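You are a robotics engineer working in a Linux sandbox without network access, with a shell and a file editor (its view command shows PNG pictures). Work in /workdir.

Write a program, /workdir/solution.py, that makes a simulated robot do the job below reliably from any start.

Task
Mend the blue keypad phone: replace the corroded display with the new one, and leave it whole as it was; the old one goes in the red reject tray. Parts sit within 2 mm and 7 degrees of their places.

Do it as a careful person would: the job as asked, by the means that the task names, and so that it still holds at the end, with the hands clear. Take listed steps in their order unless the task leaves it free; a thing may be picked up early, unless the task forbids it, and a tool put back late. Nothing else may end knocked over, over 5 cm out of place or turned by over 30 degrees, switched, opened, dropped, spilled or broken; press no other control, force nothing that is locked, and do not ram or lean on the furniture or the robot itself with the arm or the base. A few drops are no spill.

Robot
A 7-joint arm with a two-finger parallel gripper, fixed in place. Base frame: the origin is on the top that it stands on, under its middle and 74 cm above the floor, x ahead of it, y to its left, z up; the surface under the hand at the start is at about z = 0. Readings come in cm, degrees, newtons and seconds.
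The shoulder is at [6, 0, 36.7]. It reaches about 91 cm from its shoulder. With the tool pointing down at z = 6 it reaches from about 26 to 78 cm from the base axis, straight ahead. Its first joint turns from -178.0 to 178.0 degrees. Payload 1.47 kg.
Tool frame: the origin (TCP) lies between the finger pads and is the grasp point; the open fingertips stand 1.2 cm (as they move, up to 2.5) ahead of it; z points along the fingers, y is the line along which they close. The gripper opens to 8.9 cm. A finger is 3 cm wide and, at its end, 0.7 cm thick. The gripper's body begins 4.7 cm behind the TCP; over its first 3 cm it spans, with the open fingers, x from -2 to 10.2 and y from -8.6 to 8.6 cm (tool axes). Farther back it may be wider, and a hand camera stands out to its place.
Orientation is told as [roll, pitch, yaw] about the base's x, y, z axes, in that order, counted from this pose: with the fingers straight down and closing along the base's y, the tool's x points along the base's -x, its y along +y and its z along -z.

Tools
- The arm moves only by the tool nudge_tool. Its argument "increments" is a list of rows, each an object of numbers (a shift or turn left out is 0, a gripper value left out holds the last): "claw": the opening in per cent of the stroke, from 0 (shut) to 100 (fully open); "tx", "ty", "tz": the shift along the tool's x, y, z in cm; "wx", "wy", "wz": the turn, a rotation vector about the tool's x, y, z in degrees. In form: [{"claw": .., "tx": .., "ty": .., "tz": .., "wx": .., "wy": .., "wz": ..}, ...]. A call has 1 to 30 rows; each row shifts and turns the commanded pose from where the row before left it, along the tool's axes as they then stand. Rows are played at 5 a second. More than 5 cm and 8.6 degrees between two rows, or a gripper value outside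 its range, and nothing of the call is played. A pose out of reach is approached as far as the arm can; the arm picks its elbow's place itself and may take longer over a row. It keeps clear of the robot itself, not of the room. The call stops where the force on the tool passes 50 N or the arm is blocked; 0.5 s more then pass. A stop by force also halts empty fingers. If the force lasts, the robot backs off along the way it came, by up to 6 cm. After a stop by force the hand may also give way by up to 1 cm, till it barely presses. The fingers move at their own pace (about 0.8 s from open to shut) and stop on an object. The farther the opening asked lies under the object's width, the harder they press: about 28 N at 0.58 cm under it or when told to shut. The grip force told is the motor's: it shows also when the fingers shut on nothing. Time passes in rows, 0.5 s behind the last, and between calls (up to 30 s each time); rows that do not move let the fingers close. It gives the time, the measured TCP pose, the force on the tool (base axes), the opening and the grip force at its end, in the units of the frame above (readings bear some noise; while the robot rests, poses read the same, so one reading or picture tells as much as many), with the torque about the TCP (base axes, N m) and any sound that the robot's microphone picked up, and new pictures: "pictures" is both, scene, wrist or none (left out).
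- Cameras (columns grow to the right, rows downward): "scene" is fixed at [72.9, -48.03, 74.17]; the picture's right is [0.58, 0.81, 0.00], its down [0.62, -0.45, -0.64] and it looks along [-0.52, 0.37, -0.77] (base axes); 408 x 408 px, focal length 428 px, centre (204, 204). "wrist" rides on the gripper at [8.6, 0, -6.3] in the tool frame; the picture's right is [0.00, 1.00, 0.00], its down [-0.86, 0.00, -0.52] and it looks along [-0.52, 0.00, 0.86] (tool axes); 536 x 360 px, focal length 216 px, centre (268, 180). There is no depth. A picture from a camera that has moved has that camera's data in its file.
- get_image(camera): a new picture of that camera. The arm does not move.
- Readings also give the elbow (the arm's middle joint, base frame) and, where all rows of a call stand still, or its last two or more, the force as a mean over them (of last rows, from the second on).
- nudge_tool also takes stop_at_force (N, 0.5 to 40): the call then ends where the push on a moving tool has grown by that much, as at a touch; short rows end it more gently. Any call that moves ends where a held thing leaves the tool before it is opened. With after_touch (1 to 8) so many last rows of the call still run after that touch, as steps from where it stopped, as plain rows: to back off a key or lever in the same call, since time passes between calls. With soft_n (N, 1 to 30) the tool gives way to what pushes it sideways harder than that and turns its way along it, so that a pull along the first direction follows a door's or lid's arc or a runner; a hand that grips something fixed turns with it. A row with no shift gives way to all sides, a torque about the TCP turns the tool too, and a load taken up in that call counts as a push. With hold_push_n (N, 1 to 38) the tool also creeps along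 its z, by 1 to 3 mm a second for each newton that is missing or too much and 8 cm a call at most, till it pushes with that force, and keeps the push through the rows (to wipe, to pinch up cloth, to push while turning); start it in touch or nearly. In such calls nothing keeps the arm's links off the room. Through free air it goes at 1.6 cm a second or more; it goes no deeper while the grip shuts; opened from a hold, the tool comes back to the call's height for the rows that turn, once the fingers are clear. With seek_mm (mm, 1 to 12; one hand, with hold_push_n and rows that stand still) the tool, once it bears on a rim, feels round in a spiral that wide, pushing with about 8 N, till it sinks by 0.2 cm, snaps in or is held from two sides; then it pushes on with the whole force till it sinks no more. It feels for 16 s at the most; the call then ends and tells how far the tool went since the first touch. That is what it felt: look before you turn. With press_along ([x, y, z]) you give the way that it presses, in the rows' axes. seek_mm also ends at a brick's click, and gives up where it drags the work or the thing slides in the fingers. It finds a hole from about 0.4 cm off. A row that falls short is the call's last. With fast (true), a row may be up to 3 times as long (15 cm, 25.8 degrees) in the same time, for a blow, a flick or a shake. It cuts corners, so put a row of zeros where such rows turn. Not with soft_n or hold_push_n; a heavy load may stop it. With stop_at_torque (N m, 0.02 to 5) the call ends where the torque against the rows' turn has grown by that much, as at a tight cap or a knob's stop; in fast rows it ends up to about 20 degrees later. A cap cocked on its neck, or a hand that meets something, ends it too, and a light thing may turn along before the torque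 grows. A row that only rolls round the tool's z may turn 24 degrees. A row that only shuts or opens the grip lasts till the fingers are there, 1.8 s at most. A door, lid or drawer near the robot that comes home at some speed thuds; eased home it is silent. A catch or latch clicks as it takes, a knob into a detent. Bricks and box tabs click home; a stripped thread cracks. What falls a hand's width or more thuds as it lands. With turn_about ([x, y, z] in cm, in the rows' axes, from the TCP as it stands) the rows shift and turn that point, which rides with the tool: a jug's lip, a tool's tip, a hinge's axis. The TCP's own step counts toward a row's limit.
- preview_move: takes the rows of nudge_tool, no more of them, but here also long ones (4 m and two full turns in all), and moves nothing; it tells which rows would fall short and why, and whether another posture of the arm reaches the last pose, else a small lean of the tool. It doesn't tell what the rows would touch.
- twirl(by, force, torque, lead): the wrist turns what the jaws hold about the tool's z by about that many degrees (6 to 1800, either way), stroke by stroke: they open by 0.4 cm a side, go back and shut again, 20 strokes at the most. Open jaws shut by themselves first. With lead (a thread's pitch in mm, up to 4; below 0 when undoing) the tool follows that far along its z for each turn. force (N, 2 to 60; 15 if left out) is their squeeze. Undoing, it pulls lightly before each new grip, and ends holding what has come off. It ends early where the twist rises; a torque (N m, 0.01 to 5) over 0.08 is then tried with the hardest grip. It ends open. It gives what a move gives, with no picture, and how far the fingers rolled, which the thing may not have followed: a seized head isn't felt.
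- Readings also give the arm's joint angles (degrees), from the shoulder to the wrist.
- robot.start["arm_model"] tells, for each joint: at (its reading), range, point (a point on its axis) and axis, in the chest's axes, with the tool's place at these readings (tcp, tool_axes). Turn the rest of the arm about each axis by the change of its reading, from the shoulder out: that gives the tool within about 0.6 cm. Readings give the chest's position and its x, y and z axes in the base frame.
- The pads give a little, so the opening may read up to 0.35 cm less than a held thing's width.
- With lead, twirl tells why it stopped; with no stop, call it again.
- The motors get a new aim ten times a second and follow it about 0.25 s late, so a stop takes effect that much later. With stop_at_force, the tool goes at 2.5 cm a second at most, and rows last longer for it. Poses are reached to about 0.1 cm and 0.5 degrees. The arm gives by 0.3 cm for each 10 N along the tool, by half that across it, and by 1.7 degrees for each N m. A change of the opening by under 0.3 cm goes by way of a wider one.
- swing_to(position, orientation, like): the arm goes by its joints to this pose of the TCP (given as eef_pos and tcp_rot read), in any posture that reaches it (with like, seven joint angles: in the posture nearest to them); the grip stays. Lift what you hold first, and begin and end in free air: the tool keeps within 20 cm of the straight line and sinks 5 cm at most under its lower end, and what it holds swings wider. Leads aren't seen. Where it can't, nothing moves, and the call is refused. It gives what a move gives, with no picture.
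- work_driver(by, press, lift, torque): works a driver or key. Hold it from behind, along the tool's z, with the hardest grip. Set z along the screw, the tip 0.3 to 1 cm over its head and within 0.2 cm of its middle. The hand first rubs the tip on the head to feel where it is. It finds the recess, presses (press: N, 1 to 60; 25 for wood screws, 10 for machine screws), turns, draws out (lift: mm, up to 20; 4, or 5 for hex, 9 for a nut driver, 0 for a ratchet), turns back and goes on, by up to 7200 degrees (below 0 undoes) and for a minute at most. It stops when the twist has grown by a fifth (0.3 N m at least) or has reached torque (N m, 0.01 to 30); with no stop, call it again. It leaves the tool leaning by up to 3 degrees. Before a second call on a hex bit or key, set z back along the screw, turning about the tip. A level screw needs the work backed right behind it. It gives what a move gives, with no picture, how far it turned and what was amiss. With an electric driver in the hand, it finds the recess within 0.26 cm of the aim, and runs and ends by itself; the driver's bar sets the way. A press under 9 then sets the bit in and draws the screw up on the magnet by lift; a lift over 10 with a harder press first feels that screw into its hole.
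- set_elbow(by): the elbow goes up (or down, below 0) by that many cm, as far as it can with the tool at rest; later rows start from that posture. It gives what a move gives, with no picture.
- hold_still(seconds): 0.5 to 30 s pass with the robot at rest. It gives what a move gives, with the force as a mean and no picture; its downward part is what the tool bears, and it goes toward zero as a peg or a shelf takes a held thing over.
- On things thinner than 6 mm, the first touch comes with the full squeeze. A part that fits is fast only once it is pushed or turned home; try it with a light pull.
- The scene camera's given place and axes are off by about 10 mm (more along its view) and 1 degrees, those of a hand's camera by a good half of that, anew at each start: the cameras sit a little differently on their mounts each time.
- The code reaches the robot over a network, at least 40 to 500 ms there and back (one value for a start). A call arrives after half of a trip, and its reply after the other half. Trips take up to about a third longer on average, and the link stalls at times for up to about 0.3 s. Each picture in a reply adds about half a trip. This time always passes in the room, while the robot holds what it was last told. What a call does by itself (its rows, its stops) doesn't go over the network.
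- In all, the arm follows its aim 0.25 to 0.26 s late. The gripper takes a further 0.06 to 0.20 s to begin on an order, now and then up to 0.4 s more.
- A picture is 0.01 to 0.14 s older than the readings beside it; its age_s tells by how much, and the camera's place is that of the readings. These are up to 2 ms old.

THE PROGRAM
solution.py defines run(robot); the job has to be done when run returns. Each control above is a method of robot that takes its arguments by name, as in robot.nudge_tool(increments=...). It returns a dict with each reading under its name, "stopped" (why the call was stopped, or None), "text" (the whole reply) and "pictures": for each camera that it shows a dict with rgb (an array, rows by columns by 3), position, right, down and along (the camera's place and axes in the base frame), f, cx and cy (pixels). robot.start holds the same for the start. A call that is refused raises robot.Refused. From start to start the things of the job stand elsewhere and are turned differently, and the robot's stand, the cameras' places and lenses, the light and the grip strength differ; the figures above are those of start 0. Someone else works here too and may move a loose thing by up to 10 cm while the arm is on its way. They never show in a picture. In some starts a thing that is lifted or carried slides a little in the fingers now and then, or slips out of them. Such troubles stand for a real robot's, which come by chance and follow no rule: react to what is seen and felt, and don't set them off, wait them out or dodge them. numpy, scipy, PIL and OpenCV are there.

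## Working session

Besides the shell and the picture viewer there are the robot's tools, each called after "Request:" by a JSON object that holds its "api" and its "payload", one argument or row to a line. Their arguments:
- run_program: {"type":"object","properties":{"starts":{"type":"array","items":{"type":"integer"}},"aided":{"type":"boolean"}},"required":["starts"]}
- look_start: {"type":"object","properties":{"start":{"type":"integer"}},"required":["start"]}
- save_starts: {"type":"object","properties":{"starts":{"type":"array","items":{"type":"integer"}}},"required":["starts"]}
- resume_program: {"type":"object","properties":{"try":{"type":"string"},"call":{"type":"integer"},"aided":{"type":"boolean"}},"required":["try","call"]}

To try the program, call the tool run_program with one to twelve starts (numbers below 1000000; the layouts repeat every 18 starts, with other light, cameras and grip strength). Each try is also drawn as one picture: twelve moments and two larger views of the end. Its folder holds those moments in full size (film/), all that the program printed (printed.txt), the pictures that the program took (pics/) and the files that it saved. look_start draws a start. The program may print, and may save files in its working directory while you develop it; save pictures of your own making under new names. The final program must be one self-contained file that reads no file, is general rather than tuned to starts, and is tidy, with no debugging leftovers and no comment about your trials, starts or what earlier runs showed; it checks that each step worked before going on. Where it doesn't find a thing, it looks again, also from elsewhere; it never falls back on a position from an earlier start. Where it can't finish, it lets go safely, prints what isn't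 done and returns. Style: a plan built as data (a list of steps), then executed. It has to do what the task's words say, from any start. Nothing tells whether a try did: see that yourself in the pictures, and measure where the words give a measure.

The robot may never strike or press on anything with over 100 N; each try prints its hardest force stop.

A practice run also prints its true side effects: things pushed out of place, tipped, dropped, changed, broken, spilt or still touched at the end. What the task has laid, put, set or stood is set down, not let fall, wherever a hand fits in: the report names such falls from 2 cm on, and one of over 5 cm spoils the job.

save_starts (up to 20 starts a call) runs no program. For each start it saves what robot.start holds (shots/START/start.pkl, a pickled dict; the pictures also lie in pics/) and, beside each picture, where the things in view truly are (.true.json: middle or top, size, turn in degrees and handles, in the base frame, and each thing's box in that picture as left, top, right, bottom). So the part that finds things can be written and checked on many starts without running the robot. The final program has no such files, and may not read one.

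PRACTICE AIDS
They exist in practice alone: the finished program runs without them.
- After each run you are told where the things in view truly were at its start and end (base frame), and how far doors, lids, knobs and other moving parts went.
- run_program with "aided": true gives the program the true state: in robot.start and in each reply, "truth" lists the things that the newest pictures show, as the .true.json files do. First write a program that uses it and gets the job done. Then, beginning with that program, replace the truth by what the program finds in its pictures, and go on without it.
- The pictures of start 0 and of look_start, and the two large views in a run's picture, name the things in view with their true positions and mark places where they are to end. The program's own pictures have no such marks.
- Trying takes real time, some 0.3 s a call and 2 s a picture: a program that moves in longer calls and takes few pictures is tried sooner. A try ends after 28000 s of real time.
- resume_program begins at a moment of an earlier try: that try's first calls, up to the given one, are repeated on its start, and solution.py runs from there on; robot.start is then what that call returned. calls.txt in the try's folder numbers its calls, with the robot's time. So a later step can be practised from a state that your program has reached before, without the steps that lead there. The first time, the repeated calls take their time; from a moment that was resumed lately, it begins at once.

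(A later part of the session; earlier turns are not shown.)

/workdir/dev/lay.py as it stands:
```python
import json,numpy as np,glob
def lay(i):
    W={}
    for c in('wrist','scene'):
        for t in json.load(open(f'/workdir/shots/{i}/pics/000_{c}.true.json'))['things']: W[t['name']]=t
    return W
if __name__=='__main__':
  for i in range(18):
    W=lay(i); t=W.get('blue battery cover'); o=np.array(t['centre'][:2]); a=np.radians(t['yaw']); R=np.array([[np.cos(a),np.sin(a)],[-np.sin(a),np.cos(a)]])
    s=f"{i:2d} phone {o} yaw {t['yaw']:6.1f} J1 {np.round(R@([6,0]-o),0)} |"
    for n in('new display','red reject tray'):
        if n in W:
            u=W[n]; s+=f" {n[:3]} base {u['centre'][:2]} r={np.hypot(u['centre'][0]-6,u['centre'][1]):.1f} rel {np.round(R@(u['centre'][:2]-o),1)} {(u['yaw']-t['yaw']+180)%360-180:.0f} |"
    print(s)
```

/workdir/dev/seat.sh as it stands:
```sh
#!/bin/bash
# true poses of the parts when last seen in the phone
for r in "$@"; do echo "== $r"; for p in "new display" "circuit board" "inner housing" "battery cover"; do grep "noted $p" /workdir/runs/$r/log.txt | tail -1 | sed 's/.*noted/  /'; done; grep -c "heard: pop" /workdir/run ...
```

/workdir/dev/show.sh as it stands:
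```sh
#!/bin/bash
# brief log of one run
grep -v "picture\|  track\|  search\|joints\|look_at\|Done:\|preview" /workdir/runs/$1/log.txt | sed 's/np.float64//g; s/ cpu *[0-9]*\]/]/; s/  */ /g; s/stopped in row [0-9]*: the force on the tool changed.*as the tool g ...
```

```bash
cd /workdir; dev/show.sh 046_start124 190 | awk '/choose new display/{f=1} f' | head -150
```

```text
[ 278 c156] choose new display InPhone ((3.8, 0.15, 0, 0, False, 0, 0, False, 0.0), 4.8, 'psi -41', 'InPhone')
[ 286 c160] noted new display (21.47 -1.82 1.27 yaw -31.6 tilt 0.0) TRUE (21.64 -1.91 1.30 yaw -31.1 tilt 0)
[ 291 c162] feel False F 2.5 miss [-0.06 -0.01 0.07] None
[ 295 c166] reach_in False [-0.04 0.04 0.04 0.1 -0. -0.22]
[ 297 c167] opening 3.1999999999999997 3.77
[ 305 c171] carried to (-3.00 0.00 2.00 yaw -0.0 tilt 0.0) at (-3.11 -0.01 3.30 yaw -0.0 tilt 0.0)
[ 308 c173] EVENT stopped in row 4: the held thing left the tool []
[ 311 c175] PRINT Trying again: the new display cannot be made out between the fingers.
[ 323 c183] noted new display (-1.27 -0.07 2.50 yaw -0.8 tilt 8.2) TRUE (-1.20 -0.05 1.90 yaw -0.1 tilt 10)
[ 328 c184] choose new display InPhone ((3.8, 0.15, 0, 0, False, 0, 0, False, 0.0), 4.8, 'psi -21', 'InPhone')
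[ 334 c188] noted new display (-1.20 -0.06 2.61 yaw -1.0 tilt 8.8) TRUE (-1.20 -0.05 1.90 yaw -0.1 tilt 10)
[ 338 c190] feel False F 2.5 miss [-0.02 -0.04 0.04] None
[ 343 c194] reach_in False [-0.03 0.05 -0.04 -0.14 -0.05 0.22]
[ 345 c195] opening 3.1999999999999997 2.98
[ 348 c197] PRINT Trying again: the fingers did not close on the new display.
[ 358 c204] noted new display (-1.18 -0.12 2.56 yaw 0.2 tilt 10.1) TRUE (-1.20 -0.05 1.90 yaw 0.9 tilt 10)
[ 364 c205] choose new display InPhone ((3.8, 0.15, 0, 0, False, 0, 0, False, 0.0), 4.8, 'psi -19', 'InPhone')
[ 368 c208] noted new display (-1.12 -0.07 2.64 yaw 0.3 tilt 9.6) TRUE (-1.20 -0.05 1.90 yaw 0.9 tilt 10)
[ 372 c210] feel False F 2.5 miss [ 0. -0.02 0.03] None
[ 372 c210] reach_in False [ 0.01 0.02 -0.03 0.03 0.11 0.15]
[ 381 c213] PRINT Trying again: the fingers did not close on the new display.
[ 384 c214] ELBOW [-27. 28. 57. 161. 70. -23. -46.] 61.09 -> [ -0. 16. 17. 170. 4. -14. 12.] [18.77, 1.5, 63.64] [ 0.04 0.09 -0.04]
[ 388 c216] swing [ 19. 0. 0. 160. 0. 20. -0.] [ 19. -32. 1. 148. 0. 64. -0.] 
[ 399 c223] noted new display (-1.19 -0.13 2.55 yaw -0.7 tilt 9.0) TRUE (-1.19 -0.15 1.90 yaw -0.1 tilt 10)
[ 405 c224] choose new display InPhone ((3.8, 0.15, 0, 0, False, 0, 0, False, 0.0), 4.8, 'psi -20', 'InPhone')
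[ 408 c227] noted new display (-1.15 -0.08 2.65 yaw -0.6 tilt 9.2) TRUE (-1.19 -0.15 1.90 yaw -0.1 tilt 10)
[ 413 c229] feel False F 2.5 miss [-0.04 -0.12 0.1 ] None
[ 414 c230] reach_in False [-0.03 0.11 -0.01 0.04 0.41 0.07]
[ 418 c233] PRINT Trying again: the fingers did not close on the new display.
[ 420 c234] ELBOW [ 19. 18. 12. 151. 118. -3. -87.] 62.97 -> [ 19. 18. 12. 151. 118. -3. -87.] [18.79, 5.48, 62.97] [ 0. 0.01 -0.01]
[ 424 c236] swing [ 19. 0. 0. 160. 0. 20. -0.] [ 19. -31. 0. 146. 0. 65. -0.] 
[ 435 c243] noted new display (-1.23 -0.12 2.54 yaw -1.5 tilt 9.1) TRUE (-1.20 -0.05 1.90 yaw -1.1 tilt 10)
[ 441 c244] choose new display InPhone ((3.8, 0.15, 0, 0, False, 0, 0, False, 0.0), 4.8, 'psi -21', 'InPhone')
[ 444 c247] noted new display (-1.19 -0.07 2.64 yaw -1.5 tilt 9.1) TRUE (-1.20 -0.05 1.90 yaw -1.1 tilt 10)
[ 449 c249] feel False F 2.5 miss [ 0.01 -0.06 0.19] None
[ 450 c250] reach_in False [-0.04 0.06 -0.01 0.05 -0.31 0.18]
[ 454 c253] PRINT Trying again: the fingers did not close on the new display.
[ 456 c254] ELBOW [-24. 26. 54. 160. 73. -19. -46.] 61.46 -> [-14. 20. 42. 165. 49. -13. -22.] [19.94, -0.14, 63.07] [0.02 0.02 0. ]
[ 460 c256] swing [ 19. 0. 0. 160. 0. 20. 0.] [ 18. -32. 1. 147. 1. 64. -1.] 
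[ 471 c263] noted new display (-1.23 -0.02 2.55 yaw -1.7 tilt 9.0) TRUE (-1.20 -0.05 1.90 yaw -1.1 tilt 10)
[ 476 c264] choose new display InPhone ((3.8, 0.15, 0, 0, False, 0, 0, False, 0.0), 4.8, 'psi -22', 'InPhone')
[ 480 c267] noted new display (-1.21 0.00 2.63 yaw -1.7 tilt 9.3) TRUE (-1.20 -0.05 1.90 yaw -1.1 tilt 10)
[ 484 c269] feel False F 2.5 miss [-0.03 -0.02 0.03] None
[ 488 c272] reach_in False [ 0.03 -0.05 -0.01 0.07 -0.06 0.16]
[ 490 c273] opening 3.1999999999999997 2.98
[ 493 c275] PRINT Trying again: the fingers did not close on the new display.
[ 494 c276] ELBOW [ 19. 18. 13. 152. 116. -3. -83.] 62.88 -> [ 19. 18. 13. 152. 116. -3. -83.] [18.77, 5.73, 62.89] [ 0.02 -0.01 -0.01]
[ 500 c278] swing [ 19. 0. 0. 160. 0. 20. -0.] [ 19. -31. 0. 147. 0. 65. -1.] 
[ 509 c284] noted new display (-1.20 0.01 2.59 yaw -1.7 tilt 8.5) TRUE (-1.20 0.05 1.90 yaw -1.1 tilt 10)
[ 515 c285] choose new display InPhone ((4.4, 0.15, 0, 0, True, 0, 0, False, 1.0), 5.4, 'psi 68', 'OnTable')
[ 521 c289] noted new display (-1.34 0.17 2.60 yaw -2.2 tilt 6.8) TRUE (-1.20 0.05 1.90 yaw -1.1 tilt 10)
[ 526 c291] feel False F 2.5 miss [-0.05 -0.03 0.18] None
[ 527 c292] reach_in False [-0.07 -0.06 0. -0.18 0.02 -0.14]
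[ 532 c295] PRINT Trying again: the fingers did not close on the new display.
[ 540 c300] ELBOW [ 62. -8. -51. 172. -26. 14. 6.] 66.25 -> [ 62. -8. -51. 172. -26. 14. 6.] [9.16, -2.85, 66.25] [-0. 0. 0.]
[ 544 c302] swing [ 19. 0. 0. 160. 0. 20. -0.] [ 19. -32. 0. 147. -0. 65. -0.] 
[ 547 c305] noted new display (-1.23 -0.01 2.52 yaw -3.2 tilt 8.0) TRUE (-1.20 0.05 1.90 yaw -2.1 tilt 10)
[ 554 c306] choose new display InPhone ((3.8, 0.15, 0, 0, False, 0, 0, False, 0.0), 4.8, 'psi 156', 'OnTable')
[ 564 c312] noted new display (-1.21 -0.03 2.54 yaw -4.0 tilt 8.0) TRUE (-1.20 0.05 1.90 yaw -2.1 tilt 10)
[ 569 c314] feel False F 2.5 miss [-0.08 0.06 0.04] None
[ 571 c316] reach_in False [-0. -0.02 0.02 -0.13 -0.11 0.19]
[ 573 c317] opening 3.1999999999999997 3.84
[ 581 c321] carried to (13.50 4.50 0.00 yaw -70.0 tilt 0.0) at (13.61 4.41 3.06 yaw -70.2 tilt 0.1)
[ 585 c322] feel True F 2.5 miss [-0. 0. 0.09] (13.49 4.51 0.09 yaw -70.1 tilt 0.2)
[ 588 c325] noted new display (13.42 4.38 0.00 yaw -71.1 tilt 0.0) TRUE (13.54 4.47 0.00 yaw -70.1 tilt 0)
[ 588 c325] choose new display InPhone ((3.8, 0.15, 0, 0, False, 0, 0, False, 0.0), 4.8, 'psi -91', 'InPhone')
[ 601 c332] noted new display (13.48 4.43 0.00 yaw -71.3 tilt 0.0) TRUE (13.54 4.47 0.00 yaw -70.1 tilt 0)
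[ 606 c334] feel False F 2.5 miss [0.04 0.01 0.08] None
[ 610 c338] reach_in False [ 0. -0.02 0.03 -0. -0.2 -0.27]
[ 612 c339] opening 3.1999999999999997 3.83
[ 621 c343] carried to (-3.00 0.00 2.00 yaw -0.0 tilt 0.0) at (-3.08 0.03 3.29 yaw -0.0 tilt 0.1)
[ 621 c344] close_up [ 0.06 0.04 -0. -0. -0.01 -0.52] vs seen [-0.06 0.13 1.29 0.1 -0.14 -0.12] in tool [ 0.05 0.04 -2.55 -0. -0.01 -0.52] w 3.83
[ 631 c350] lined [ 0. -0.01 -0.04 0.1 -0.04 -0.22]
[ 632 c351] sink True F 2.5 z 4.84
[ 632 c351] miss [0.07 0.29 0.29] [-0.06 -0.03 0.29 -0. -0.04 -0.22]
[ 634 c353] close_up [-0.03 0.04 0. -0. 0.02 -0.4 ] vs seen [-0.06 -0.01 1.06 0.09 -0.02 -0.62] in tool [ 0.02 0.08 -2.55 -0.01 0.01 -0.92] w 3.83
[ 640 c357] lined [-0.01 0.01 -0.05 -0.21 0.18 0.28]
[ 642 c358] sink True F 2.5 z 4.70
[ 642 c358] miss [0.03 0.16 0.15] [-0. 0.02 0.15 -0.31 0.17 0.28]
[ 644 c360] close_up [-0.02 -0.01 0. -0. 0.03 -0.24] vs seen [-0.02 -0. 0.86 -0.21 0.2 0.04] in tool [ 0. 0.07 -2.55 -0.01 0.03 -1.16] w 3.83
[ 655 c367] lined [-0.03 -0.02 0.05 0.09 0.01 -0.06]
[ 657 c368] sink True F 2.5 z 4.74
[ 657 c368] miss [0.01 0.19 0.19] [-0. -0.01 0.19 0.09 0.01 -0.06]
[ 659 c370] close_up [ 0.04 0.03 0. -0. 0.03 0.05] vs seen [-0.01 -0.01 0.9 0.19 0.04 -0.01] in tool [ 0.04 0.1 -2.55 -0.01 0.06 -1.11] w 3.83
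[ 664 c373] lined [ 0.01 0.02 0.01 0.09 0.04 -0.01]
[ 665 c374] sink True F 2.5 z 4.76
[ 665 c374] miss [0.01 0.22 0.21] [-0. 0.01 0.21 0.19 0.04 -0.01]
[ 667 c376] close_up [-0.05 -0.01 0. -0. 0.03 -0.08] vs seen [ 0.03 -0.04 0.93 0.19 0.07 -0.09] in tool [-0.01 0.09 -2.54 -0.01 0.09 -1.19] w 3.83
[ 675 c381] lined [-0.01 0.02 0.02 -0.31 0.26 -0.09]
[ 677 c382] sink True F 2.5 z 4.72
[ 677 c382] miss [0.05 0.19 0.17] [-0. 0.04 0.17 -0.31 0.26 0.01]
[ 679 c384] close_up [ 0.07 0. 0. -0. 0.03 0.06] vs seen [ 0.01 -0.01 0.86 -0.31 0.28 -0.03] in tool [ 0.06 0.09 -2.54 -0.01 0.11 -1.13] w 3.83
[ 684 c387] lined [-0.02 -0.01 -0.05 -0.1 -0.41 -0.03]
[ 686 c388] sink True F 2.5 z 4.77
[ 686 c388] miss [0.06 0.25 0.23] [ 0.01 0.05 0.23 -0.1 -0.41 -0.03]
[ 687 c390] close_up [-0.03 0. 0. 0. 0.03 0.05] vs seen [-0.06 0. 0.97 -0.1 -0.39 0.02] in tool [ 0.04 0.09 -2.54 -0.01 0.14 -1.08] w 3.83
[ 691 c392] lined [-0.02 0.02 -0.02 0.09 0.12 0.12]
[ 692 c393] sink True F 2.5 z 4.69
[ 692 c393] miss [0.08 0.16 0.15] [0.05 0.05 0.15 0.19 0.02 0.02]
[ 694 c395] close_up [-0.02 -0.02 0. -0. 0.03 -0.14] vs seen [ 0.04 -0.05 0.87 0.19 0.15 -0.12] in tool [ 0.02 0.07 -2.54 -0.01 0.17 -1.22] w 3.83
[ 701 c399] lined [-0.01 -0. -0.01 0.09 0.14 -0.02]
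[ 702 c400] sink True F 2.5 z 4.72
[ 702 c400] miss [0.02 0.19 0.18] [-0.01 -0.01 0.18 0.19 0.05 -0.02]
[ 704 c402] close_up [ 0. 0.03 0. -0. 0.02 0.05] vs seen [-0.11 0. 0.87 0.19 0.17 -0.07] in tool [ 0.02 0.11 -2.54 -0.01 0.19 -1.17] w 3.83
[ 714 c408] lined [-0.02 -0.01 -0.07 -0.31 0.06 0.03]
[ 716 c409] sink True F 2.5 z 4.67
[ 716 c409] miss [0.09 0.14 0.13] [ 0.05 0.06 0.13 -0.31 0.06 0.13]
[ 722 c412] carried to (13.50 1.50 0.00 yaw -0.0 tilt 0.0) at (13.45 1.50 3.05 yaw 0.1 tilt 0.1)
[ 726 c413] feel True F 2.5 miss [ 0.09 -0.01 0.11] (13.59 1.49 0.11 yaw 0.1 tilt 0.0)
[ 729 c416] noted new display (13.48 1.28 0.00 yaw 0.4 tilt 0.0) TRUE (13.59 1.27 0.00 yaw 0.9 tilt 0)
[ 729 c416] PRINT Trying again: the new display does not go into its seat.
[ 729 c416] choose new display InPhone ((3.8, 0.15, 0, 0, False, 0, 0, False, 0.0), 4.8, 'psi -15', 'InPhone')
[ 734 c419] noted new display (13.49 1.32 0.00 yaw 0.4 tilt 0.0) TRUE (13.59 1.27 0.00 yaw 0.9 tilt 0)
[ 738 c421] feel False F 2.5 miss [ 0. -0.05 0.07] None
[ 743 c425] reach_in False [-0.01 0.05 0.05 -0. 0.1 0.05]
[ 744 c426] opening 3.1999999999999997 3.79
[ 751 c429] carried to (-3.00 0.00 2.00 yaw -0.0 tilt 0.0) at (-3.13 0.04 3.20 yaw 0.4 tilt 0.2)
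[ 751 c430] close_up [ 0.11 -0. 0. -0.01 0.01 -0.77] vs seen [-0.05 0.1 1.2 -0. -0.21 0.03] in tool [ 0.12 -0. -2.53 -0.01 0.01 -0.77] w 3.79
[ 760 c436] lined [-0. 0.01 -0.03 -0.1 -0.11 -0.47]
[ 762 c437] sink True F 2.5 z 4.76
[ 762 c437] miss [0.12 0.23 0.23] [ 0.07 0.07 0.23 -0. -0.11 -0.47]
[ 764 c439] close_up [-0.06 -0.04 0. -0. 0.03 -0.27] vs seen [-0.1 0.02 0.92 -0.01 -0.09 -0.64] in tool [ 0.06 -0.04 -2.53 -0.01 0.04 -1.04] w 3.79
[ 769 c442] lined [-0.03 -0.02 -0.05 -0.11 -0.09 0.16]
[ 771 c443] sink True F 2.5 z 4.75
[ 771 c443] miss [0.05 0.23 0.22] [ 0.03 0.04 0.22 -0.11 -0.09 0.16]
[ 772 c445] close_up [-0.01 -0.03 0. -0. 0.03 -0.19] vs seen [ 0.01 0.01 0.85 -0.01 -0.06 0.08] in tool [ 0.05 -0.07 -2.53 -0.01 0.06 -1.22] w 3.79
[ 782 c451] lined [ 0.01 -0.02 0. -0.11 -0.06 -0.02]
[ 784 c452] sink True F 2.5 z 4.73
[ 784 c452] miss [0.01 0.21 0.2 ] [-0. 0.01 0.2 -0.11 -0.06 -0.02]
[ 786 c454] close_up [ 0.01 0.01 0. -0. 0.03 0.09] vs seen [-0.01 -0.01 0.91 -0.01 -0.03 0.17] in tool [ 0.06 -0.06 -2.52 -0.01 0.09 -1.14] w 3.79
[ 790 c457] lined [-0.02 -0.02 0. 0.09 0.27 -0.23]
[ 792 c458] sink True F 2.5 z 4.76
[ 792 c458] miss [0.08 0.25 0.23] [ 0.06 0.03 0.23 0.09 0.27 -0.23]
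[ 794 c460] close_up [ 0.04 -0.02 0. 0. 0.02 0.32] vs seen [ 0.06 -0. 0.92 0.09 0.39 0.08] in tool [ 0.1 -0.08 -2.52 -0.01 0.11 -0.82] w 3.79
[ 797 c462] lined [-0.03 -0. 0.03 -0.2 -0.11 0.08]
[ 799 c463] sink True F 2.5 z 4.76
[ 799 c463] miss [0.05 0.25 0.24] [ 0. 0.04 0.24 -0.2 -0.11 0.08]
[ 801 c465] close_up [-0. -0.01 0. 0. 0.03 0.21] vs seen [-0.03 0.03 0.98 -0.2 -0.09 0.3 ] in tool [ 0.1 -0.09 -2.52 -0. 0.14 -0.6 ] w 3.79
[ 804 c467] lined [ 0.01 -0.02 0.06 -0.2 -0.09 -0.2 ]
[ 806 c468] sink True F 2.5 z 4.73
[ 806 c468] miss [0.05 0.21 0.21] [ 0.04 0. 0.21 -0.1 -0.08 -0.2 ]
[ 807 c470] close_up [0.02 0.03 0. 0. 0.03 0.12] vs seen [ 0.03 -0.05 0.91 -0.2 -0.06 -0.09] in tool [ 0.11 -0.06 -2.52 -0. 0.17 -0.49] w 3.79
[ 811 c472] lined [-0.02 0. -0.03 -0.2 -0.06 -0.09]
[ 812 c473] sink True F 2.5 z 4.78
[ 812 c473] miss [0.06 0.27 0.26] [-0.05 -0.01 0.26 -0.1 -0.06 -0.09]
[ 814 c475] close_up [-0.03 0.01 0. 0. 0.03 0.02] vs seen [-0.02 -0.04 0.91 0.1 0.37 -0.07] in tool [ 0.08 -0.05 -2.52 -0. 0.19 -0.47] w 3.79
[ 821 c479] EVENT stopped in row 4: the held thing left the tool []
[ 823 c481] PRINT Trying again: the part slipped out of the fingers.
[ 824 c482] ELBOW [ 53. 14. -19. 163. 49. 6. -14.] 63.97 -> [ 53. 14. -19. 162. 49. 6. -14.] [14.28, 8.63, 63.97] [ 0.02 -0.02 0. ]
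[ 829 c484] swing [ 21. 0. 0. 160. 0. 20. -0.] [ 21. -32. 0. 148. 0. 64. -0.] 
```

```bash
cd /workdir; dev/show.sh 046_start124 190 | awk '/choose corroded/{f=1} f' | head -12; echo ...; dev/show.sh 046_start124 190 | awk '/c484\]/{f=1} f' | head -60; dev/seat.sh 046_start124 046_start45 046_start109 | cut -c1-200; cat dev/t23.py; python dev/t23.py 046
```

```text
[ 251 c139] choose corroded display InTray ((3.8, 0.15, 0, 0, False, 0, 0, False, 0.0), 4.8, 'psi -22', 'InTray')
[ 254 c142] noted corroded display (-3.01 -0.04 2.00 yaw -0.4 tilt 0.0) TRUE (-2.90 -0.08 2.00 yaw 0.9 tilt 0)
[ 259 c144] feel False F 2.5 miss [ 0.12 -0.01 0.17] None
[ 260 c145] reach_in False [ 0.12 0.01 -0.01 -0.2 0.1 0.13]
[ 260 c146] close_up [ 0.03 -0.03 0. -0. 0.02 -0.03] vs seen False in tool [-0.09 -0. -2.59 0.2 0.12 0.1 ] w 4.74
[ 263 c147] opening 3.1999999999999997 3.8
[ 271 c151] carried to (-18.27 4.08 0.78 yaw 15.0 tilt 10.0) at (-18.26 4.11 3.50 yaw 15.3 tilt 9.9)
[ 271 c152] noted reject tray (-18.73 3.96 0.00 yaw 14.8 tilt 0.0) TRUE (-18.46 3.89 0.00 yaw 15.9 tilt 0)
[ 275 c153] feel True F 2.5 miss [-0. 0.1 0.08] (-18.27 4.19 0.86 yaw 14.8 tilt 9.9)
[ 278 c156] noted corroded display (-18.33 4.18 0.74 yaw 14.0 tilt 9.5) TRUE (-18.16 4.20 0.40 yaw 14.9 tilt 0)
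[ 278 c156] choose new display InPhone ((3.8, 0.15, 0, 0, False, 0, 0, False, 0.0), 4.8, 'psi -41', 'InPhone')
[ 286 c160] noted new display (21.47 -1.82 1.27 yaw -31.6 tilt 0.0) TRUE (21.64 -1.91 1.30 yaw -31.1 tilt 0)
...
[ 829 c484] swing [ 21. 0. 0. 160. 0. 20. -0.] [ 21. -32. 0. 148. 0. 64. -0.] 
[ 838 c490] noted new display (-2.90 -0.10 2.00 yaw -0.0 tilt 0.0) TRUE (-2.90 -0.08 2.00 yaw 0.9 tilt 0)
[ 844 c491] choose new display InPhone ((3.8, 0.15, 0, 0, False, 0, 0, False, 0.0), 4.8, 'psi -22', 'InPhone')
[ 846 c494] noted new display (-2.94 -0.07 2.00 yaw -0.2 tilt 0.0) TRUE (-2.90 -0.08 2.00 yaw 0.9 tilt 0)
[ 851 c496] feel False F 2.5 miss [0.01 0.05 0.11] None
[ 856 c500] reach_in False [-0.02 -0.04 0.04 0.1 -0. -0.05]
[ 857 c501] opening 3.1999999999999997 3.81
[ 862 c504] carried to (-3.00 0.00 2.00 yaw -0.0 tilt 0.0) at (-3.00 0.06 3.33 yaw -0.0 tilt 0.1)
[ 862 c505] close_up [ 0.02 0. 0. -0. 0.01 -0.18] vs seen [-0. 0.13 1.33 0. -0.11 0.22] in tool [ 0.04 0. -2.54 -0. 0.01 -0.18] w 3.81
[ 870 c510] lined [ 0.01 0.02 -0. -0. -0.01 0.22]
[ 872 c511] sink True F 2.5 z 4.60
[ 872 c511] miss [0.06 0.06 0.06] [ 0.06 -0.01 0.06 -0. -0.01 0.22]
[ 874 c513] close_up [ 0. 0. 0. -0. 0.03 -0.02] vs seen [ 0. 0. 0. -0. 0.03 -0.02] in tool [ 0.02 -0.01 -2.59 -0. 0.05 -0.42] w 4.84
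[ 874 c513] miss [0. 0. 0.] [ 0. 0. 0. -0. 0.03 -0.02]
[ 876 c515] noted new display (-2.95 -0.05 2.00 yaw -0.7 tilt 0.0) TRUE (-2.90 -0.08 2.00 yaw -0.1 tilt 0)
[ 879 c516] choose circuit board InPhone ((4.5, -0.35, 0, 0.0, False, 0, 0, False, 0.0), 5.5, 'psi 2', 'InPhone')
[ 882 c519] noted circuit board (1.81 -12.05 2.00 yaw -0.6 tilt 0.0) TRUE (1.99 -12.10 2.00 yaw 0.9 tilt 0)
[ 887 c521] feel False F 2.5 miss [-0.07 0.06 0.14] None
[ 892 c525] reach_in False [-0.08 -0.03 -0.06 -0.1 -0.1 -0.19]
[ 894 c526] opening 3.9 4.5
[ 900 c529] carried to (0.00 0.00 2.50 yaw -0.0 tilt 0.0) at (-0.06 0.03 3.53 yaw 0.1 tilt 0.1)
[ 900 c530] close_up [ 0.04 0.04 0.01 -0. 0.03 -0.78] vs seen [-0.17 0.08 0.79 -0.54 0.82 -0.4 ] in tool [ 0.11 0.04 -2.07 -0. 0.03 -0.78] w 4.5
[ 908 c535] lined [-0.02 -0.01 -0.06 0.17 -0.07 0.11]
[ 910 c536] sink True F 2.5 z 4.81
[ 910 c536] miss [ 0.09 0. -0.01] [ 0.06 0.05 -0.01 0.17 -0.07 0.11]
[ 911 c538] close_up [0. 0.02 0.01 0.01 0.02 0.34] vs seen [0. 0.02 0.01 0.01 0.02 0.34] in tool [ 0.07 0. -2.06 -0.16 0.12 -0.54] w 5.44
[ 911 c538] miss [0.05 0.01 0.01] [0. 0.02 0.01 0.01 0.02 0.34]
[ 915 c540] noted circuit board (0.28 0.04 2.91 yaw -0.4 tilt 2.5) TRUE (0.30 -0.03 2.50 yaw 0.9 tilt 3)
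[ 917 c541] choose inner housing InPhone ((5.4, 0.4, 0, 0.0, False, 0, 0, False, 0.0), 6.4, 'psi 3', 'InPhone')
[ 920 c544] noted inner housing (-0.03 -11.99 0.00 yaw -0.3 tilt 0.0) TRUE (0.08 -12.03 0.00 yaw 0.9 tilt 0)
[ 925 c546] feel False F 2.5 miss [-0.02 -0.06 0.06] None
[ 928 c548] reach_in False [-0. 0.08 0.03 -0.3 0.3 -0.06]
[ 930 c549] opening 4.800000000000001 5.39
[ 937 c553] carried to (0.00 0.00 1.90 yaw -0.0 tilt 0.0) at (-0.01 0.09 4.07 yaw 0.3 tilt 0.4)
[ 937 c554] close_up [-0.03 0.01 -0.21 0.04 4.38 -0.97] vs seen [-0.06 0.1 1.95 0.04 3.96 -0.67] in tool [-0.03 0.01 -2.81 0.04 4.38 -0.97] w 5.39
[ 941 c556] lined [-0.01 0.03 -0.05 0.08 0.46 -0.27]
[ 944 c557] EVENT  ['heard: snap']
[ 944 c557] sink True F 2.5 z 4.74
[ 944 c557] miss [0.05 0.04 0.03] [ 0.03 -0.01 0.03 -0.02 0.16 -0.18]
[ 946 c559] close_up [ 0.01 0. 0.01 -0.01 0.03 -0.02] vs seen [ 0.01 0. 0.01 -0.01 0.03 -0.02] in tool [-0.04 0.03 -2.74 -0.04 4.16 -0.82] w 6.42
[ 946 c559] miss [0.01 0.01 0.01] [ 0.01 0. 0.01 -0.01 0.03 -0.02]
[ 948 c561] noted inner housing (0.01 -0.00 1.90 yaw 0.0 tilt 0.0) TRUE (0.10 -0.03 1.90 yaw 0.9 tilt 0)
[ 948 c561] choose battery cover InPhone ((5.6, 0.1, 0, 0.0, False, 0, 0, False, 0.0), 6.6, 'psi 2', 'InPhone')
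[ 954 c564] noted battery cover (16.47 -12.05 0.00 yaw -0.4 tilt 0.0) TRUE (16.39 -12.09 0.00 yaw 0.9 tilt 0)
[ 958 c566] feel False F 2.5 miss [0.02 0.02 0.12] None
[ 959 c567] reach_in False [ 0.03 -0.02 0. 0. -0. 0.23]
[ 962 c568] opening 5.0 5.6
[ 970 c572] carried to (0.00 0.00 3.30 yaw -0.0 tilt 0.0) at (0.14 0.08 4.30 yaw -0.0 tilt 0.4)
[ 970 c573] close_up [-0.11 0.02 0. -0. 0.02 -1.31] vs seen [-0.17 0.08 1. -0.4 0.21 -1.42] in tool [-0.15 0.02 -2.29 -0. 0.02 -1.31] w 5.6
[ 981 c580] lined [ 0.03 0. 0.03 0.31 -0.28 -0.22]
[ 984 c581] EVENT  ['heard: snap']
[ 984 c581] sink True F 2.5 z 5.56
[ 984 c581] miss [ 0.17 -0.01 -0.03] [-0.14 -0.05 -0.03 0.3 -0.08 -0.22]
[ 986 c583] close_up [-0.06 0. 0. 0. 0.03 -0.24] vs seen [-0.06 0. 0. 0. 0.03 -0.24] in tool [-0.26 0.01 -2.14 -0.01 0.44 -1.33] w 6.61
[ 986 c583] miss [0.08 0.01 0. ] [-0.06 0. 0. 0. 0.03 -0.24]
[ 989 c585] noted battery cover (0.14 0.00 3.30 yaw -0.1 tilt 0.0) TRUE (0.10 -0.03 3.30 yaw 0.9 tilt 0)
[ 993 c587] END
== 046_start124
   new display (-2.95 -0.05 2.00 yaw -0.7 tilt 0.0) TRUE (-2.90 -0.08 2.00 yaw -0.1 tilt 0)
   circuit board (0.28 0.04 2.91 yaw -0.4 tilt 2.5) TRUE (0.30 -0.03 2.50 yaw 0.9 tilt 3)
   inner housing (0.01 -0.00 1.90 yaw 0.0 tilt 0.0) TRUE (0.10 -0.03 1.90 yaw 0.9 tilt 0)
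   battery cover (0.14 0.00 3.30 yaw -0.1 tilt 0.0) TRUE (0.10 -0.03 3.30 yaw 0.9 tilt 0)
2
2
      2 heard: pop       2 heard: snap 
== 046_start45
   new display (-2.98 -0.01 2.00 yaw 0.0 tilt 0.0) TRUE (-2.91 -0.07 2.00 yaw -0.1 tilt 0)
   circuit board (0.01 -0.02 2.50 yaw 0.4 tilt 0.0) TRUE (0.13 -0.01 2.50 yaw -0.1 tilt 0)
   inner housing (0.04 -0.02 1.90 yaw -0.2 tilt 0.0) TRUE (0.06 -0.08 1.90 yaw -0.1 tilt 0)
   battery cover (0.03 -0.00 3.30 yaw -0.0 tilt 0.0) TRUE (0.06 -0.08 3.30 yaw -0.1 tilt 0)
2
2
      2 heard: pop       2 heard: snap 
== 046_start109
   new display (-3.03 0.03 2.00 yaw 0.1 tilt 0.0) TRUE (-2.96 0.12 2.00 yaw 0.0 tilt 0)
   circuit board (-0.10 -0.04 2.50 yaw 0.3 tilt 0.0) TRUE (0.15 0.12 2.50 yaw 0.0 tilt 0)
   inner housing (-0.03 0.01 1.90 yaw 0.1 tilt 0.0) TRUE (0.08 0.05 1.90 yaw 0.0 tilt 0)
   battery cover (-0.01 0.00 3.30 yaw -0.0 tilt 0.0) TRUE (0.08 0.05 3.30 yaw 0.0 tilt 0)
2
2
      2 heard: pop       2 heard: snap 
import re,glob,sys,numpy as np
for r in sorted(sum((glob.glob('/workdir/runs/%s_start*/log.txt'%a) for a in sys.argv[1:]),[])):
    part=None; out={}; prev=''; lined=None
    for l in open(r):
        m=re.search(r'choose (.*?) (InPhone|OnTable|InTray|OnBattery)',l)
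        if m: part=m.group(1)
        m=re.search(r'lined \[(.*?)\]',l)
        if m: lined=np.array(m.group(1).split(),float)
        m=re.search(r'miss \[(.*?)\] \[(.*?)\]',l)
        if m and 'sink' in prev:
            a=np.array(m.group(1).split(),float); b=np.array(m.group(2).split(),float)
            out.setdefault(part,[]).append('(%.2f %.2f|%.2f)'%(b[0],b[1],a[2]))
        prev=l
    print(r.split('/')[3])
    for p in ('new display','circuit board'): print('    ',p[:3],' '.join(out.get(p,[])))
    print('     n', len(out.get('inner housing',[])),len(out.get('battery cover',[])))
046_start109
     new (-0.00 0.09|-0.05)
     cir (0.09 -0.08|0.25) (-0.03 -0.05|0.16) (0.01 -0.01|-0.04)
     n 1 1
046_start114
     new (0.05 -0.04|-0.04)
     cir (-0.01 0.04|0.16) (-0.01 -0.04|0.01)
     n 1 1
046_start124
     new (-0.06 -0.03|0.29) (-0.00 0.02|0.15) (-0.00 -0.01|0.19) (-0.00 0.01|0.21) (-0.00 0.04|0.17) (0.01 0.05|0.23) (0.05 0.05|0.15) (-0.01 -0.01|0.18) (0.05 0.06|0.13) (0.07 0.07|0.23) (0.03 0.04|0.22) (-0.00 0.01|0.20) (0.06 0.03|0.23) (0.00 0.04|0.24) (0.04 0.00|0.21) (-0.05 -0.01|0.26) (0.06 -0.01|0.06)
     cir (0.06 0.05|-0.01)
     n 1 1
046_start126
     new (-0.01 0.03|0.07)
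     cir (-0.01 -0.01|0.19) (0.04 -0.12|0.28) (-0.02 0.04|0.18) (-0.03 0.01|-0.01)
     n 1 1
046_start40
     new (-0.08 -0.10|0.13) (0.08 -0.05|0.06)
     cir (0.03 0.05|0.23) (0.03 -0.04|-0.01)
     n 1 1
046_start45
     new (0.03 -0.04|0.33) (-0.03 -0.08|0.21) (-0.09 0.03|0.19) (-0.02 0.01|0.20) (-0.03 -0.01|0.15) (-0.06 -0.09|0.17) (-0.03 -0.05|0.18) (-0.10 0.07|0.20) (0.02 0.10|0.23) (0.01 0.06|0.09)
     cir (-0.00 0.01|0.18) (0.05 -0.02|-0.03)
     n 1 1
046_start46
     new (-0.05 0.06|0.12) (0.08 -0.05|0.05)
     cir (0.02 -0.01|0.01)
     n 1 1
046_start63
     new (-0.00 -0.00|0.05)
     cir (-0.03 0.04|0.00)
     n 1 1
```

```bash
cd /workdir; dev/show.sh 046_start109 200 | awk '/choose circuit board InPhone/{f=1} f' | head -90; dev/show.sh 046_start109 200 | grep -A8 "choose circuit board OnBattery" | head -14
```

```text
[ 250 c159] choose circuit board InPhone ((4.5, -0.35, 0, 0.0, False, 0, 0, False, 0.0), 5.5, 'psi -7', 'InPhone')
[ 253 c162] noted circuit board (1.58 -12.08 2.00 yaw 0.2 tilt 0.0) TRUE (1.79 -11.97 2.00 yaw 0.0 tilt 0)
[ 258 c164] feel False F 2.5 miss [-0.02 -0.05 0.15] None
[ 260 c166] reach_in False [ 0.02 -0.04 0.03 0.1 0.2 0.08]
[ 262 c167] opening 3.9 4.49
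[ 267 c170] carried to (0.00 0.00 2.50 yaw 0.0 tilt 0.0) at (0.01 -0.06 3.53 yaw -0.2 tilt 0.2)
[ 267 c171] close_up [ 0. -0.12 0. 0. 0. -0.28] vs seen [ 0.06 -0.17 1.03 0.2 -0.02 -0.42] in tool [ -0.02 0.12 -1.99 -0. 0.01 179.72] w 4.49
[ 270 c173] carried to (1.70 -12.07 2.00 yaw 0.4 tilt 0.0) at (1.67 -12.12 3.48 yaw 0.5 tilt 0.4)
[ 273 c174] feel True F 2.5 miss [0.01 0.06 0.01] (1.71 -12.01 2.01 yaw 0.5 tilt 0.2)
[ 276 c177] noted circuit board (1.75 -11.96 2.00 yaw 0.6 tilt 0.0) TRUE (1.93 -11.83 2.00 yaw 1.0 tilt 0)
[ 276 c177] PRINT Trying again: the circuit board has slid too far in the fingers.
[ 276 c177] choose circuit board InPhone ((4.5, -0.35, 0, 0.0, False, 0, 0, False, 0.0), 5.5, 'psi -6', 'InPhone')
[ 279 c180] noted circuit board (1.76 -11.99 2.00 yaw 0.5 tilt 0.0) TRUE (1.93 -11.83 2.00 yaw 1.0 tilt 0)
[ 283 c182] feel False F 2.5 miss [ 0.01 -0.01 0.05] None
[ 287 c186] reach_in False [ 0.14 -0.09 -0.04 0.3 0.1 0.19]
[ 289 c187] opening 3.9 4.49
[ 294 c190] carried to (0.00 0.00 2.50 yaw 0.0 tilt 0.0) at (0.07 -0.04 3.50 yaw -0.1 tilt 0.2)
[ 294 c191] close_up [-0.06 -0.13 0. 0.01 -0.03 -0.25] vs seen [ 0.06 -0.16 1. 0.2 0.05 -0.29] in tool [ -0.07 0.13 -2.06 0.05 0.01 179.75] w 4.49
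[ 297 c192] carried to (1.70 -12.07 2.00 yaw 0.4 tilt 0.0) at (1.73 -12.07 3.47 yaw 0.1 tilt 0.3)
[ 300 c193] feel True F 2.5 miss [-0.13 0.12 0.02] (1.57 -11.94 2.02 yaw 0.6 tilt 0.2)
[ 303 c196] noted circuit board (1.64 -11.95 2.00 yaw 0.7 tilt 0.0) TRUE (1.79 -11.83 2.00 yaw 1.0 tilt 0)
[ 303 c196] PRINT Trying again: the circuit board has slid too far in the fingers.
[ 303 c196] choose circuit board InPhone ((4.5, -0.35, 0, 0.0, False, 0, 0, False, 0.0), 5.5, 'psi -6', 'InPhone')
[ 305 c199] noted circuit board (1.64 -11.95 2.00 yaw 0.7 tilt 0.0) TRUE (1.79 -11.83 2.00 yaw 1.0 tilt 0)
[ 310 c201] feel False F 2.5 miss [-0.12 0.02 0.14] None
[ 314 c205] reach_in False [0.03 0.02 0.1 0.2 0.2 0.36]
[ 315 c206] opening 3.9 4.52
[ 320 c209] carried to (0.00 0.00 2.50 yaw 0.0 tilt 0.0) at (0.05 0.20 3.69 yaw -0.1 tilt 0.1)
[ 320 c210] close_up [-0.11 -0.11 -0. 0. -0.02 -0.41] vs seen [-0.01 0.09 1.19 -0.1 0.06 -0.45] in tool [ 0.09 0.11 -1.92 0.04 0.01 179.59] w 4.52
[ 323 c211] carried to (1.70 -12.07 2.00 yaw 0.4 tilt 0.0) at (1.67 -12.23 3.31 yaw 0.5 tilt 0.1)
[ 326 c212] feel True F 2.5 miss [0.04 0.04 0.04] (1.74 -12.04 2.04 yaw 0.5 tilt 0.1)
[ 329 c215] noted circuit board (1.80 -12.04 2.00 yaw 0.5 tilt 0.0) TRUE (2.00 -11.90 2.00 yaw 1.0 tilt 0)
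[ 329 c215] PRINT Trying again: the circuit board has slid too far in the fingers.
[ 329 c215] choose circuit board InPhone ((4.5, -0.35, 0, 0.0, False, 0, 0, False, 0.0), 5.5, 'psi -6', 'InPhone')
[ 332 c218] noted circuit board (1.79 -12.05 2.00 yaw 0.5 tilt 0.0) TRUE (2.00 -11.90 2.00 yaw 1.0 tilt 0)
[ 336 c220] feel False F 2.5 miss [0.02 0.06 0.15] None
[ 340 c224] reach_in False [-0.07 -0.04 -0.03 -0. 0.1 0.07]
[ 342 c225] opening 3.9 4.44
[ 347 c228] carried to (0.00 0.00 2.50 yaw 0.0 tilt 0.0) at (0.04 0.01 3.62 yaw -0.5 tilt 0.3)
[ 347 c229] close_up [-0.04 -0.11 -0.01 -0. 0. -0.06] vs seen [ 0.04 -0.09 1.12 0.29 -0.11 -0.5 ] in tool [ 0.12 0.11 -2.06 -0.01 -0.01 179.94] w 4.44
[ 350 c230] carried to (1.70 -12.07 2.00 yaw 0.4 tilt 0.0) at (1.74 -11.94 3.46 yaw 0.4 tilt 0.5)
[ 352 c231] feel True F 2.5 miss [ 0.04 -0.16 0.1 ] (1.74 -12.23 2.10 yaw 0.5 tilt 0.1)
[ 356 c234] noted circuit board (1.78 -12.19 2.00 yaw 0.4 tilt 0.0) TRUE (1.93 -12.11 2.00 yaw 0.0 tilt 0)
[ 356 c234] PRINT Trying again: the circuit board has slid too far in the fingers.
[ 356 c234] choose circuit board InPhone ((4.5, -0.35, 0, 0.0, False, 0, 0, False, 0.0), 5.5, 'psi -7', 'InPhone')
[ 359 c237] noted circuit board (1.77 -12.20 2.00 yaw 0.4 tilt 0.0) TRUE (1.93 -12.11 2.00 yaw 0.0 tilt 0)
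[ 363 c239] feel False F 2.5 miss [0.04 0.01 0.11] None
[ 365 c241] reach_in False [-0.08 0. 0.01 0. 0.1 -0.12]
[ 367 c242] opening 3.9 4.49
[ 372 c245] carried to (0.00 0.00 2.50 yaw 0.0 tilt 0.0) at (0.15 0.03 3.54 yaw 0.0 tilt 0.2)
[ 372 c246] close_up [-0.03 -0.1 -0. 0.01 -0.01 -0.13] vs seen [ 0.16 -0.06 1.04 0.2 -0.13 -0.07] in tool [ 0.11 0.1 -2.01 0.01 0.01 179.87] w 4.49
[ 384 c254] lined [ 0.09 -0.02 0.05 -0.2 0.07 -0.07]
[ 385 c255] sink True F 2.5 z 4.76
[ 385 c255] miss [0.13 0.26 0.25] [ 0.09 -0.08 0.25 -0.2 -0.03 -0.07]
[ 386 c257] close_up [ 0.06 -0. -0. 0.01 -0.03 -0.04] vs seen [ 0.14 -0.08 0.98 -0.19 0.04 -0.11] in tool [ 0.04 0.1 -2.01 0.06 0.02 179.83] w 4.49
[ 396 c264] lined [-0. 0.02 0.06 -0.19 0.04 -0.11]
[ 398 c265] sink True F 2.5 z 4.67
[ 398 c265] miss [0.07 0.17 0.16] [-0.03 -0.05 0.16 -0.19 -0.06 -0.11]
[ 400 c267] close_up [-0. -0.02 0. 0.01 -0.04 -0. ] vs seen [-0.05 -0.06 0.95 -0.19 0.01 -0.11] in tool [ 0.05 0.12 -2.01 0.12 0.03 179.83] w 4.49
[ 404 c269] carried to (1.70 -12.07 2.00 yaw 0.4 tilt 0.0) at (1.62 -12.06 3.36 yaw 0.6 tilt 0.3)
[ 406 c270] feel True F 2.5 miss [-0.08 -0.03 0.02] (1.63 -12.10 2.02 yaw 0.6 tilt 0.3)
[ 410 c273] noted circuit board (1.64 -12.05 2.00 yaw 0.7 tilt 0.0) TRUE (1.79 -11.97 2.00 yaw 1.0 tilt 0)
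[ 410 c273] PRINT Trying again: the circuit board has slid too far in the fingers.
[ 410 c273] choose circuit board InPhone ((4.5, -0.35, 0, 0.0, False, 0, 0, False, 0.0), 5.5, 'psi -6', 'InPhone')
[ 413 c276] noted circuit board (1.65 -12.06 2.00 yaw 0.7 tilt 0.0) TRUE (1.79 -11.97 2.00 yaw 1.0 tilt 0)
[ 417 c278] feel False F 2.5 miss [ 0.06 -0.02 0.12] None
[ 419 c280] reach_in False [ 0.01 0.01 -0.02 0.3 -0. -0.04]
[ 421 c281] opening 3.9 4.47
[ 426 c284] carried to (0.00 0.00 2.50 yaw 0.0 tilt 0.0) at (-0.17 -0.03 3.55 yaw 0.3 tilt 0.4)
[ 426 c285] close_up [-0.02 -0.11 0. 0.01 -0.04 -0.24] vs seen [-0.14 -0.13 1.05 0.2 0.25 0.12] in tool [ 0.01 0.11 -2.04 0.06 0.01 179.76] w 4.47
[ 429 c286] carried to (1.70 -12.07 2.00 yaw 0.4 tilt 0.0) at (1.75 -12.21 3.44 yaw 0.0 tilt 0.2)
[ 432 c287] feel True F 2.5 miss [-0.07 0.06 0.01] (1.64 -12.00 2.01 yaw 0.6 tilt 0.2)
[ 434 c290] noted circuit board (1.65 -11.99 2.00 yaw 0.6 tilt 0.0) TRUE (1.86 -11.90 2.00 yaw 1.0 tilt 0)
[ 434 c290] PRINT Trying again: the circuit board has slid too far in the fingers.
[ 434 c290] choose circuit board InPhone ((4.5, -0.35, 0, 0.0, False, 0, 0, False, 0.0), 5.5, 'psi -6', 'InPhone')
[ 438 c293] noted circuit board (1.69 -11.98 2.00 yaw 0.6 tilt 0.0) TRUE (1.86 -11.90 2.00 yaw 1.0 tilt 0)
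[ 442 c295] feel False F 2.5 miss [-0.01 0.08 0.11] None
[ 443 c296] reach_in False [-0.01 0.09 -0.01 0. -0. 0.18]
[ 444 c297] opening 3.9 4.48
[ 450 c300] carried to (0.00 0.00 2.50 yaw 0.0 tilt 0.0) at (0.00 0.14 3.82 yaw 0.0 tilt 0.1)
[ 450 c301] close_up [-0.05 -0.13 0. 0. -0.03 0.06] vs seen [ 0. 0.01 1.32 -0.1 -0.04 0.12] in tool [ 0.06 0.13 -2.03 -0.04 -0.01 -179.94] w 4.48
[ 452 c302] carried to (1.70 -12.07 2.00 yaw 0.4 tilt 0.0) at (1.54 -12.26 3.32 yaw 0.6 tilt 0.0)
[ 455 c303] feel True F 2.5 miss [ 0. 0.03 -0.03] (1.71 -12.04 1.97 yaw 0.0 tilt 0.0)
[ 458 c306] noted circuit board (1.76 -12.01 2.00 yaw 0.1 tilt 0.0) TRUE (1.86 -11.90 2.00 yaw 0.0 tilt 0)
[ 458 c306] PRINT Trying again: the circuit board has slid too far in the fingers.
[ 458 c306] choose circuit board InPhone ((4.5, -0.35, 0, 0.0, False, 0, 0, False, 0.0), 5.5, 'psi -7', 'InPhone')
[ 461 c309] noted circuit board (1.75 -12.00 2.00 yaw 0.1 tilt 0.0) TRUE (1.86 -11.90 2.00 yaw 0.0 tilt 0)
[ 465 c311] feel False F 2.5 miss [ 0.02 -0.08 0.17] None
[ 466 c312] reach_in False [ 0.1 -0.03 0.02 0. -0. 0.19]
[ 468 c313] opening 3.9 4.49
[ 120 c 70] choose circuit board OnBattery ((4.5, -0.35, 0, 0.0, False, 0, 0, False, 0.0), 5.5, 'psi 19', 'OnBattery')
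[ 123 c 73] noted circuit board (-0.02 -0.01 2.50 yaw 0.0 tilt 0.0) TRUE (0.15 0.12 2.50 yaw 0.0 tilt 0)
[ 127 c 75] feel False F 2.5 miss [ 0.07 -0.05 0.18] None
[ 131 c 79] reach_in False [-0.02 -0.02 -0.06 0.1 0. 0.06]
[ 131 c 80] close_up [-0.03 0. -0. 0. 0.02 -0.02] vs seen False in tool [ 0.05 -0.02 -2.08 0.03 -0.16 -179.96] w 5.52
[ 133 c 81] opening 3.9 4.5
[ 138 c 84] carried to (1.70 -12.07 2.00 yaw 0.4 tilt 0.0) at (1.75 -12.07 3.37 yaw 0.7 tilt 0.4)
[ 140 c 85] feel True F 2.5 miss [-0.14 0.1 -0.01] (1.56 -11.97 1.99 yaw 0.1 tilt 0.1)
[ 143 c 88] noted circuit board (1.58 -12.08 2.00 yaw 0.2 tilt 0.0) TRUE (1.79 -11.97 2.00 yaw 0.0 tilt 0)
```

```bash
cd /workdir/dev; ls; cat vt.py | head -70; ls ../runs/046_start124 | head -20 | tr '\n' ' '
```

```text
build.sh
calib0.py
col.py
col2.py
e0.npy
e1.py
e10.py
e11.py
e12.py
e13.py
e14.py
e15.py
e16.npy
e16.py
e17.py
e18.py
e19.py
e2.py
e20.py
e21.py
e22.py
e3.py
e4.py
e5.py
e6.py
e7.py
e8.py
e9.py
ed.py
geo.py
geofit.py
kin.py
lay.py
lib.py
lib2.py
mont.py
orth.py
seat.sh
short.py
show.sh
src_v1
src_v2
src_v3
src_v4
src_v5
t1.py
t10.py
t11.py
t12.py
t13.py
t14.py
t15.py
t16.py
t17.py
t18.py
t19.py
t2.py
t20.py
t21.py
t22.py
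t23.py
t24.py
t25.py
t26.py
t27.py
t3.py
t4.py
t5.py
t6.py
t7.py
t8.py
t9.py
vt.py
wrap.py
x1.py
import sys,glob,pickle,time; sys.path.insert(0,'/workdir/dev')
for f in ("p1","p2","p3","p4","p5"): exec(open(f'/workdir/src/{f}.py').read())
np.set_printoptions(precision=2,suppress=True,linewidth=200)
def toolpose(l):
    T=np.eye(4); T[:3,:3]=Rotation.from_euler('xyz',l['tcp_rot'],degrees=True).as_matrix()@np.diag([-1.,1,-1]); T[:3,3]=l['eef_pos']; return T
def mkview(d,cam):
    v=View(d['pic'],cam); v.tool=toolpose(d['last']); v.truth={t['name']:t for t in d.get('truth') or []}
    for b in fingers(d['last']['width']): v.hide(place(v.tool,corners(b)),2)
    return v
def lv(f,cam):
    v=mkview(pickle.load(open(f,'rb')),cam); v.name=f; return v
def draw(v,items,k=3,crop=None,mask=True):
    im=cv2.resize(np.clip(v.rgb,0,255).astype(np.uint8)[...,::-1],None,fx=k,fy=k,interpolation=cv2.INTER_CUBIC)
    if mask:
        c,_=cv2.findContours(cv2.resize((v.open==0).astype(np.uint8),None,fx=k,fy=k),cv2.RETR_LIST,cv2.CHAIN_APPROX_SIMPLE); cv2.drawContours(im,c,-1,(255,0,255),1)
    for sh,T in items:
        i,px,n=visible_edges(sh,T,v)
        for p,nn in zip(px,n):
            t=nn[::-1]*[1,-1]*1.2
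            cv2.line(im,tuple(np.round(((p-t)*k-.5)*16).astype(int)),tuple(np.round(((p+t)*k-.5)*16).astype(int)),(0,255,0),1,cv2.LINE_AA,4)
    if crop: im=im[crop[1]*k:crop[3]*k,crop[0]*k:crop[2]*k]
    return np.ascontiguousarray(im)
def grid(ims,cols,out='/workdir/a.png'):
    h=max(i.shape[0] for i in ims);w=max(i.shape[1] for i in ims)
    M=np.zeros((h*((len(ims)+cols-1)//cols),w*cols,3),np.uint8)
    for k,i in enumerate(ims): M[h*(k//cols):h*(k//cols)+i.shape[0],w*(k%cols):w*(k%cols)+i.shape[1]]=i
    cv2.imwrite(out,M)
def old_calibrate(views,T,cam,free_phone=True):
    for v in views: v.own=track(PHONE,T,[v],(.6,.6,.5,1,1,2))[0]
    M=[measure_edges(PHONE,v.own,v,1.5) for v in views]
    for it in range(3):
        def err(x):
            E=cam.error@twist(x[:6]); P=T@pose(x[6],x[7],yaw=x[8]) if free_phone else T
            return np.concatenate([edge_errors(PHONE,P,v,m,v.given@E) for v,m in zip(views,M)])
        r=least_squares(err,np.zeros(9),loss='soft_l1',f_scale=.4); x=r.x
        cam.error=cam.error@twist(x[:6]); T=T@pose(x[6],x[7],yaw=x[8]) if free_phone else T
        M=[measure_edges(PHONE,T,v,1.5) for v in views]
    return T,np.median(np.abs(r.fun))

from lay import lay
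def startviews(i):
    s=pickle.load(open(f'/workdir/shots/{i}/start.pkl','rb'))
    sc=View(s['pictures']['scene'],Camera()); wr=mkview(dict(pic=s['pictures']['wrist'],last=s),Camera())
    return s,sc,wr
def tpose(t,z=None):
    return pose(t['centre'][0],t['centre'][1],t['foot_top_z'][0] if z is None else z,yaw=t['yaw'])
def err(T,F,sym=360):
    o=offset(T,F); h=(heading(F)-heading(T)+sym/2)%sym-sym/2
    return np.r_[place(inverse(T),F[None,:3,3])[0],h,tilt(F)]
def rv(f,hide_load=False):
    d=pickle.load(open(f,'rb')); cam=Camera(); cam.error=d['error']; cam.table=d['table']; v=View(d['pic'],cam); v.d=d; v.tool=d['pose']; v.name=f
    v.truth={t['name']:t for t in d.get('truth') or []}
    for b in fingers(d['width']): v.hide(place(v.tool,corners(b)),4)
    return v
004.pkl 006.pkl 009.pkl 012.pkl 015.pkl 016.pkl 021.pkl 024.pkl 027.pkl 031.pkl 032.pkl 036.pkl 041.pkl 045.pkl 052.pkl 061.pkl 064.pkl 071.pkl 080.pkl 084.pkl 
```

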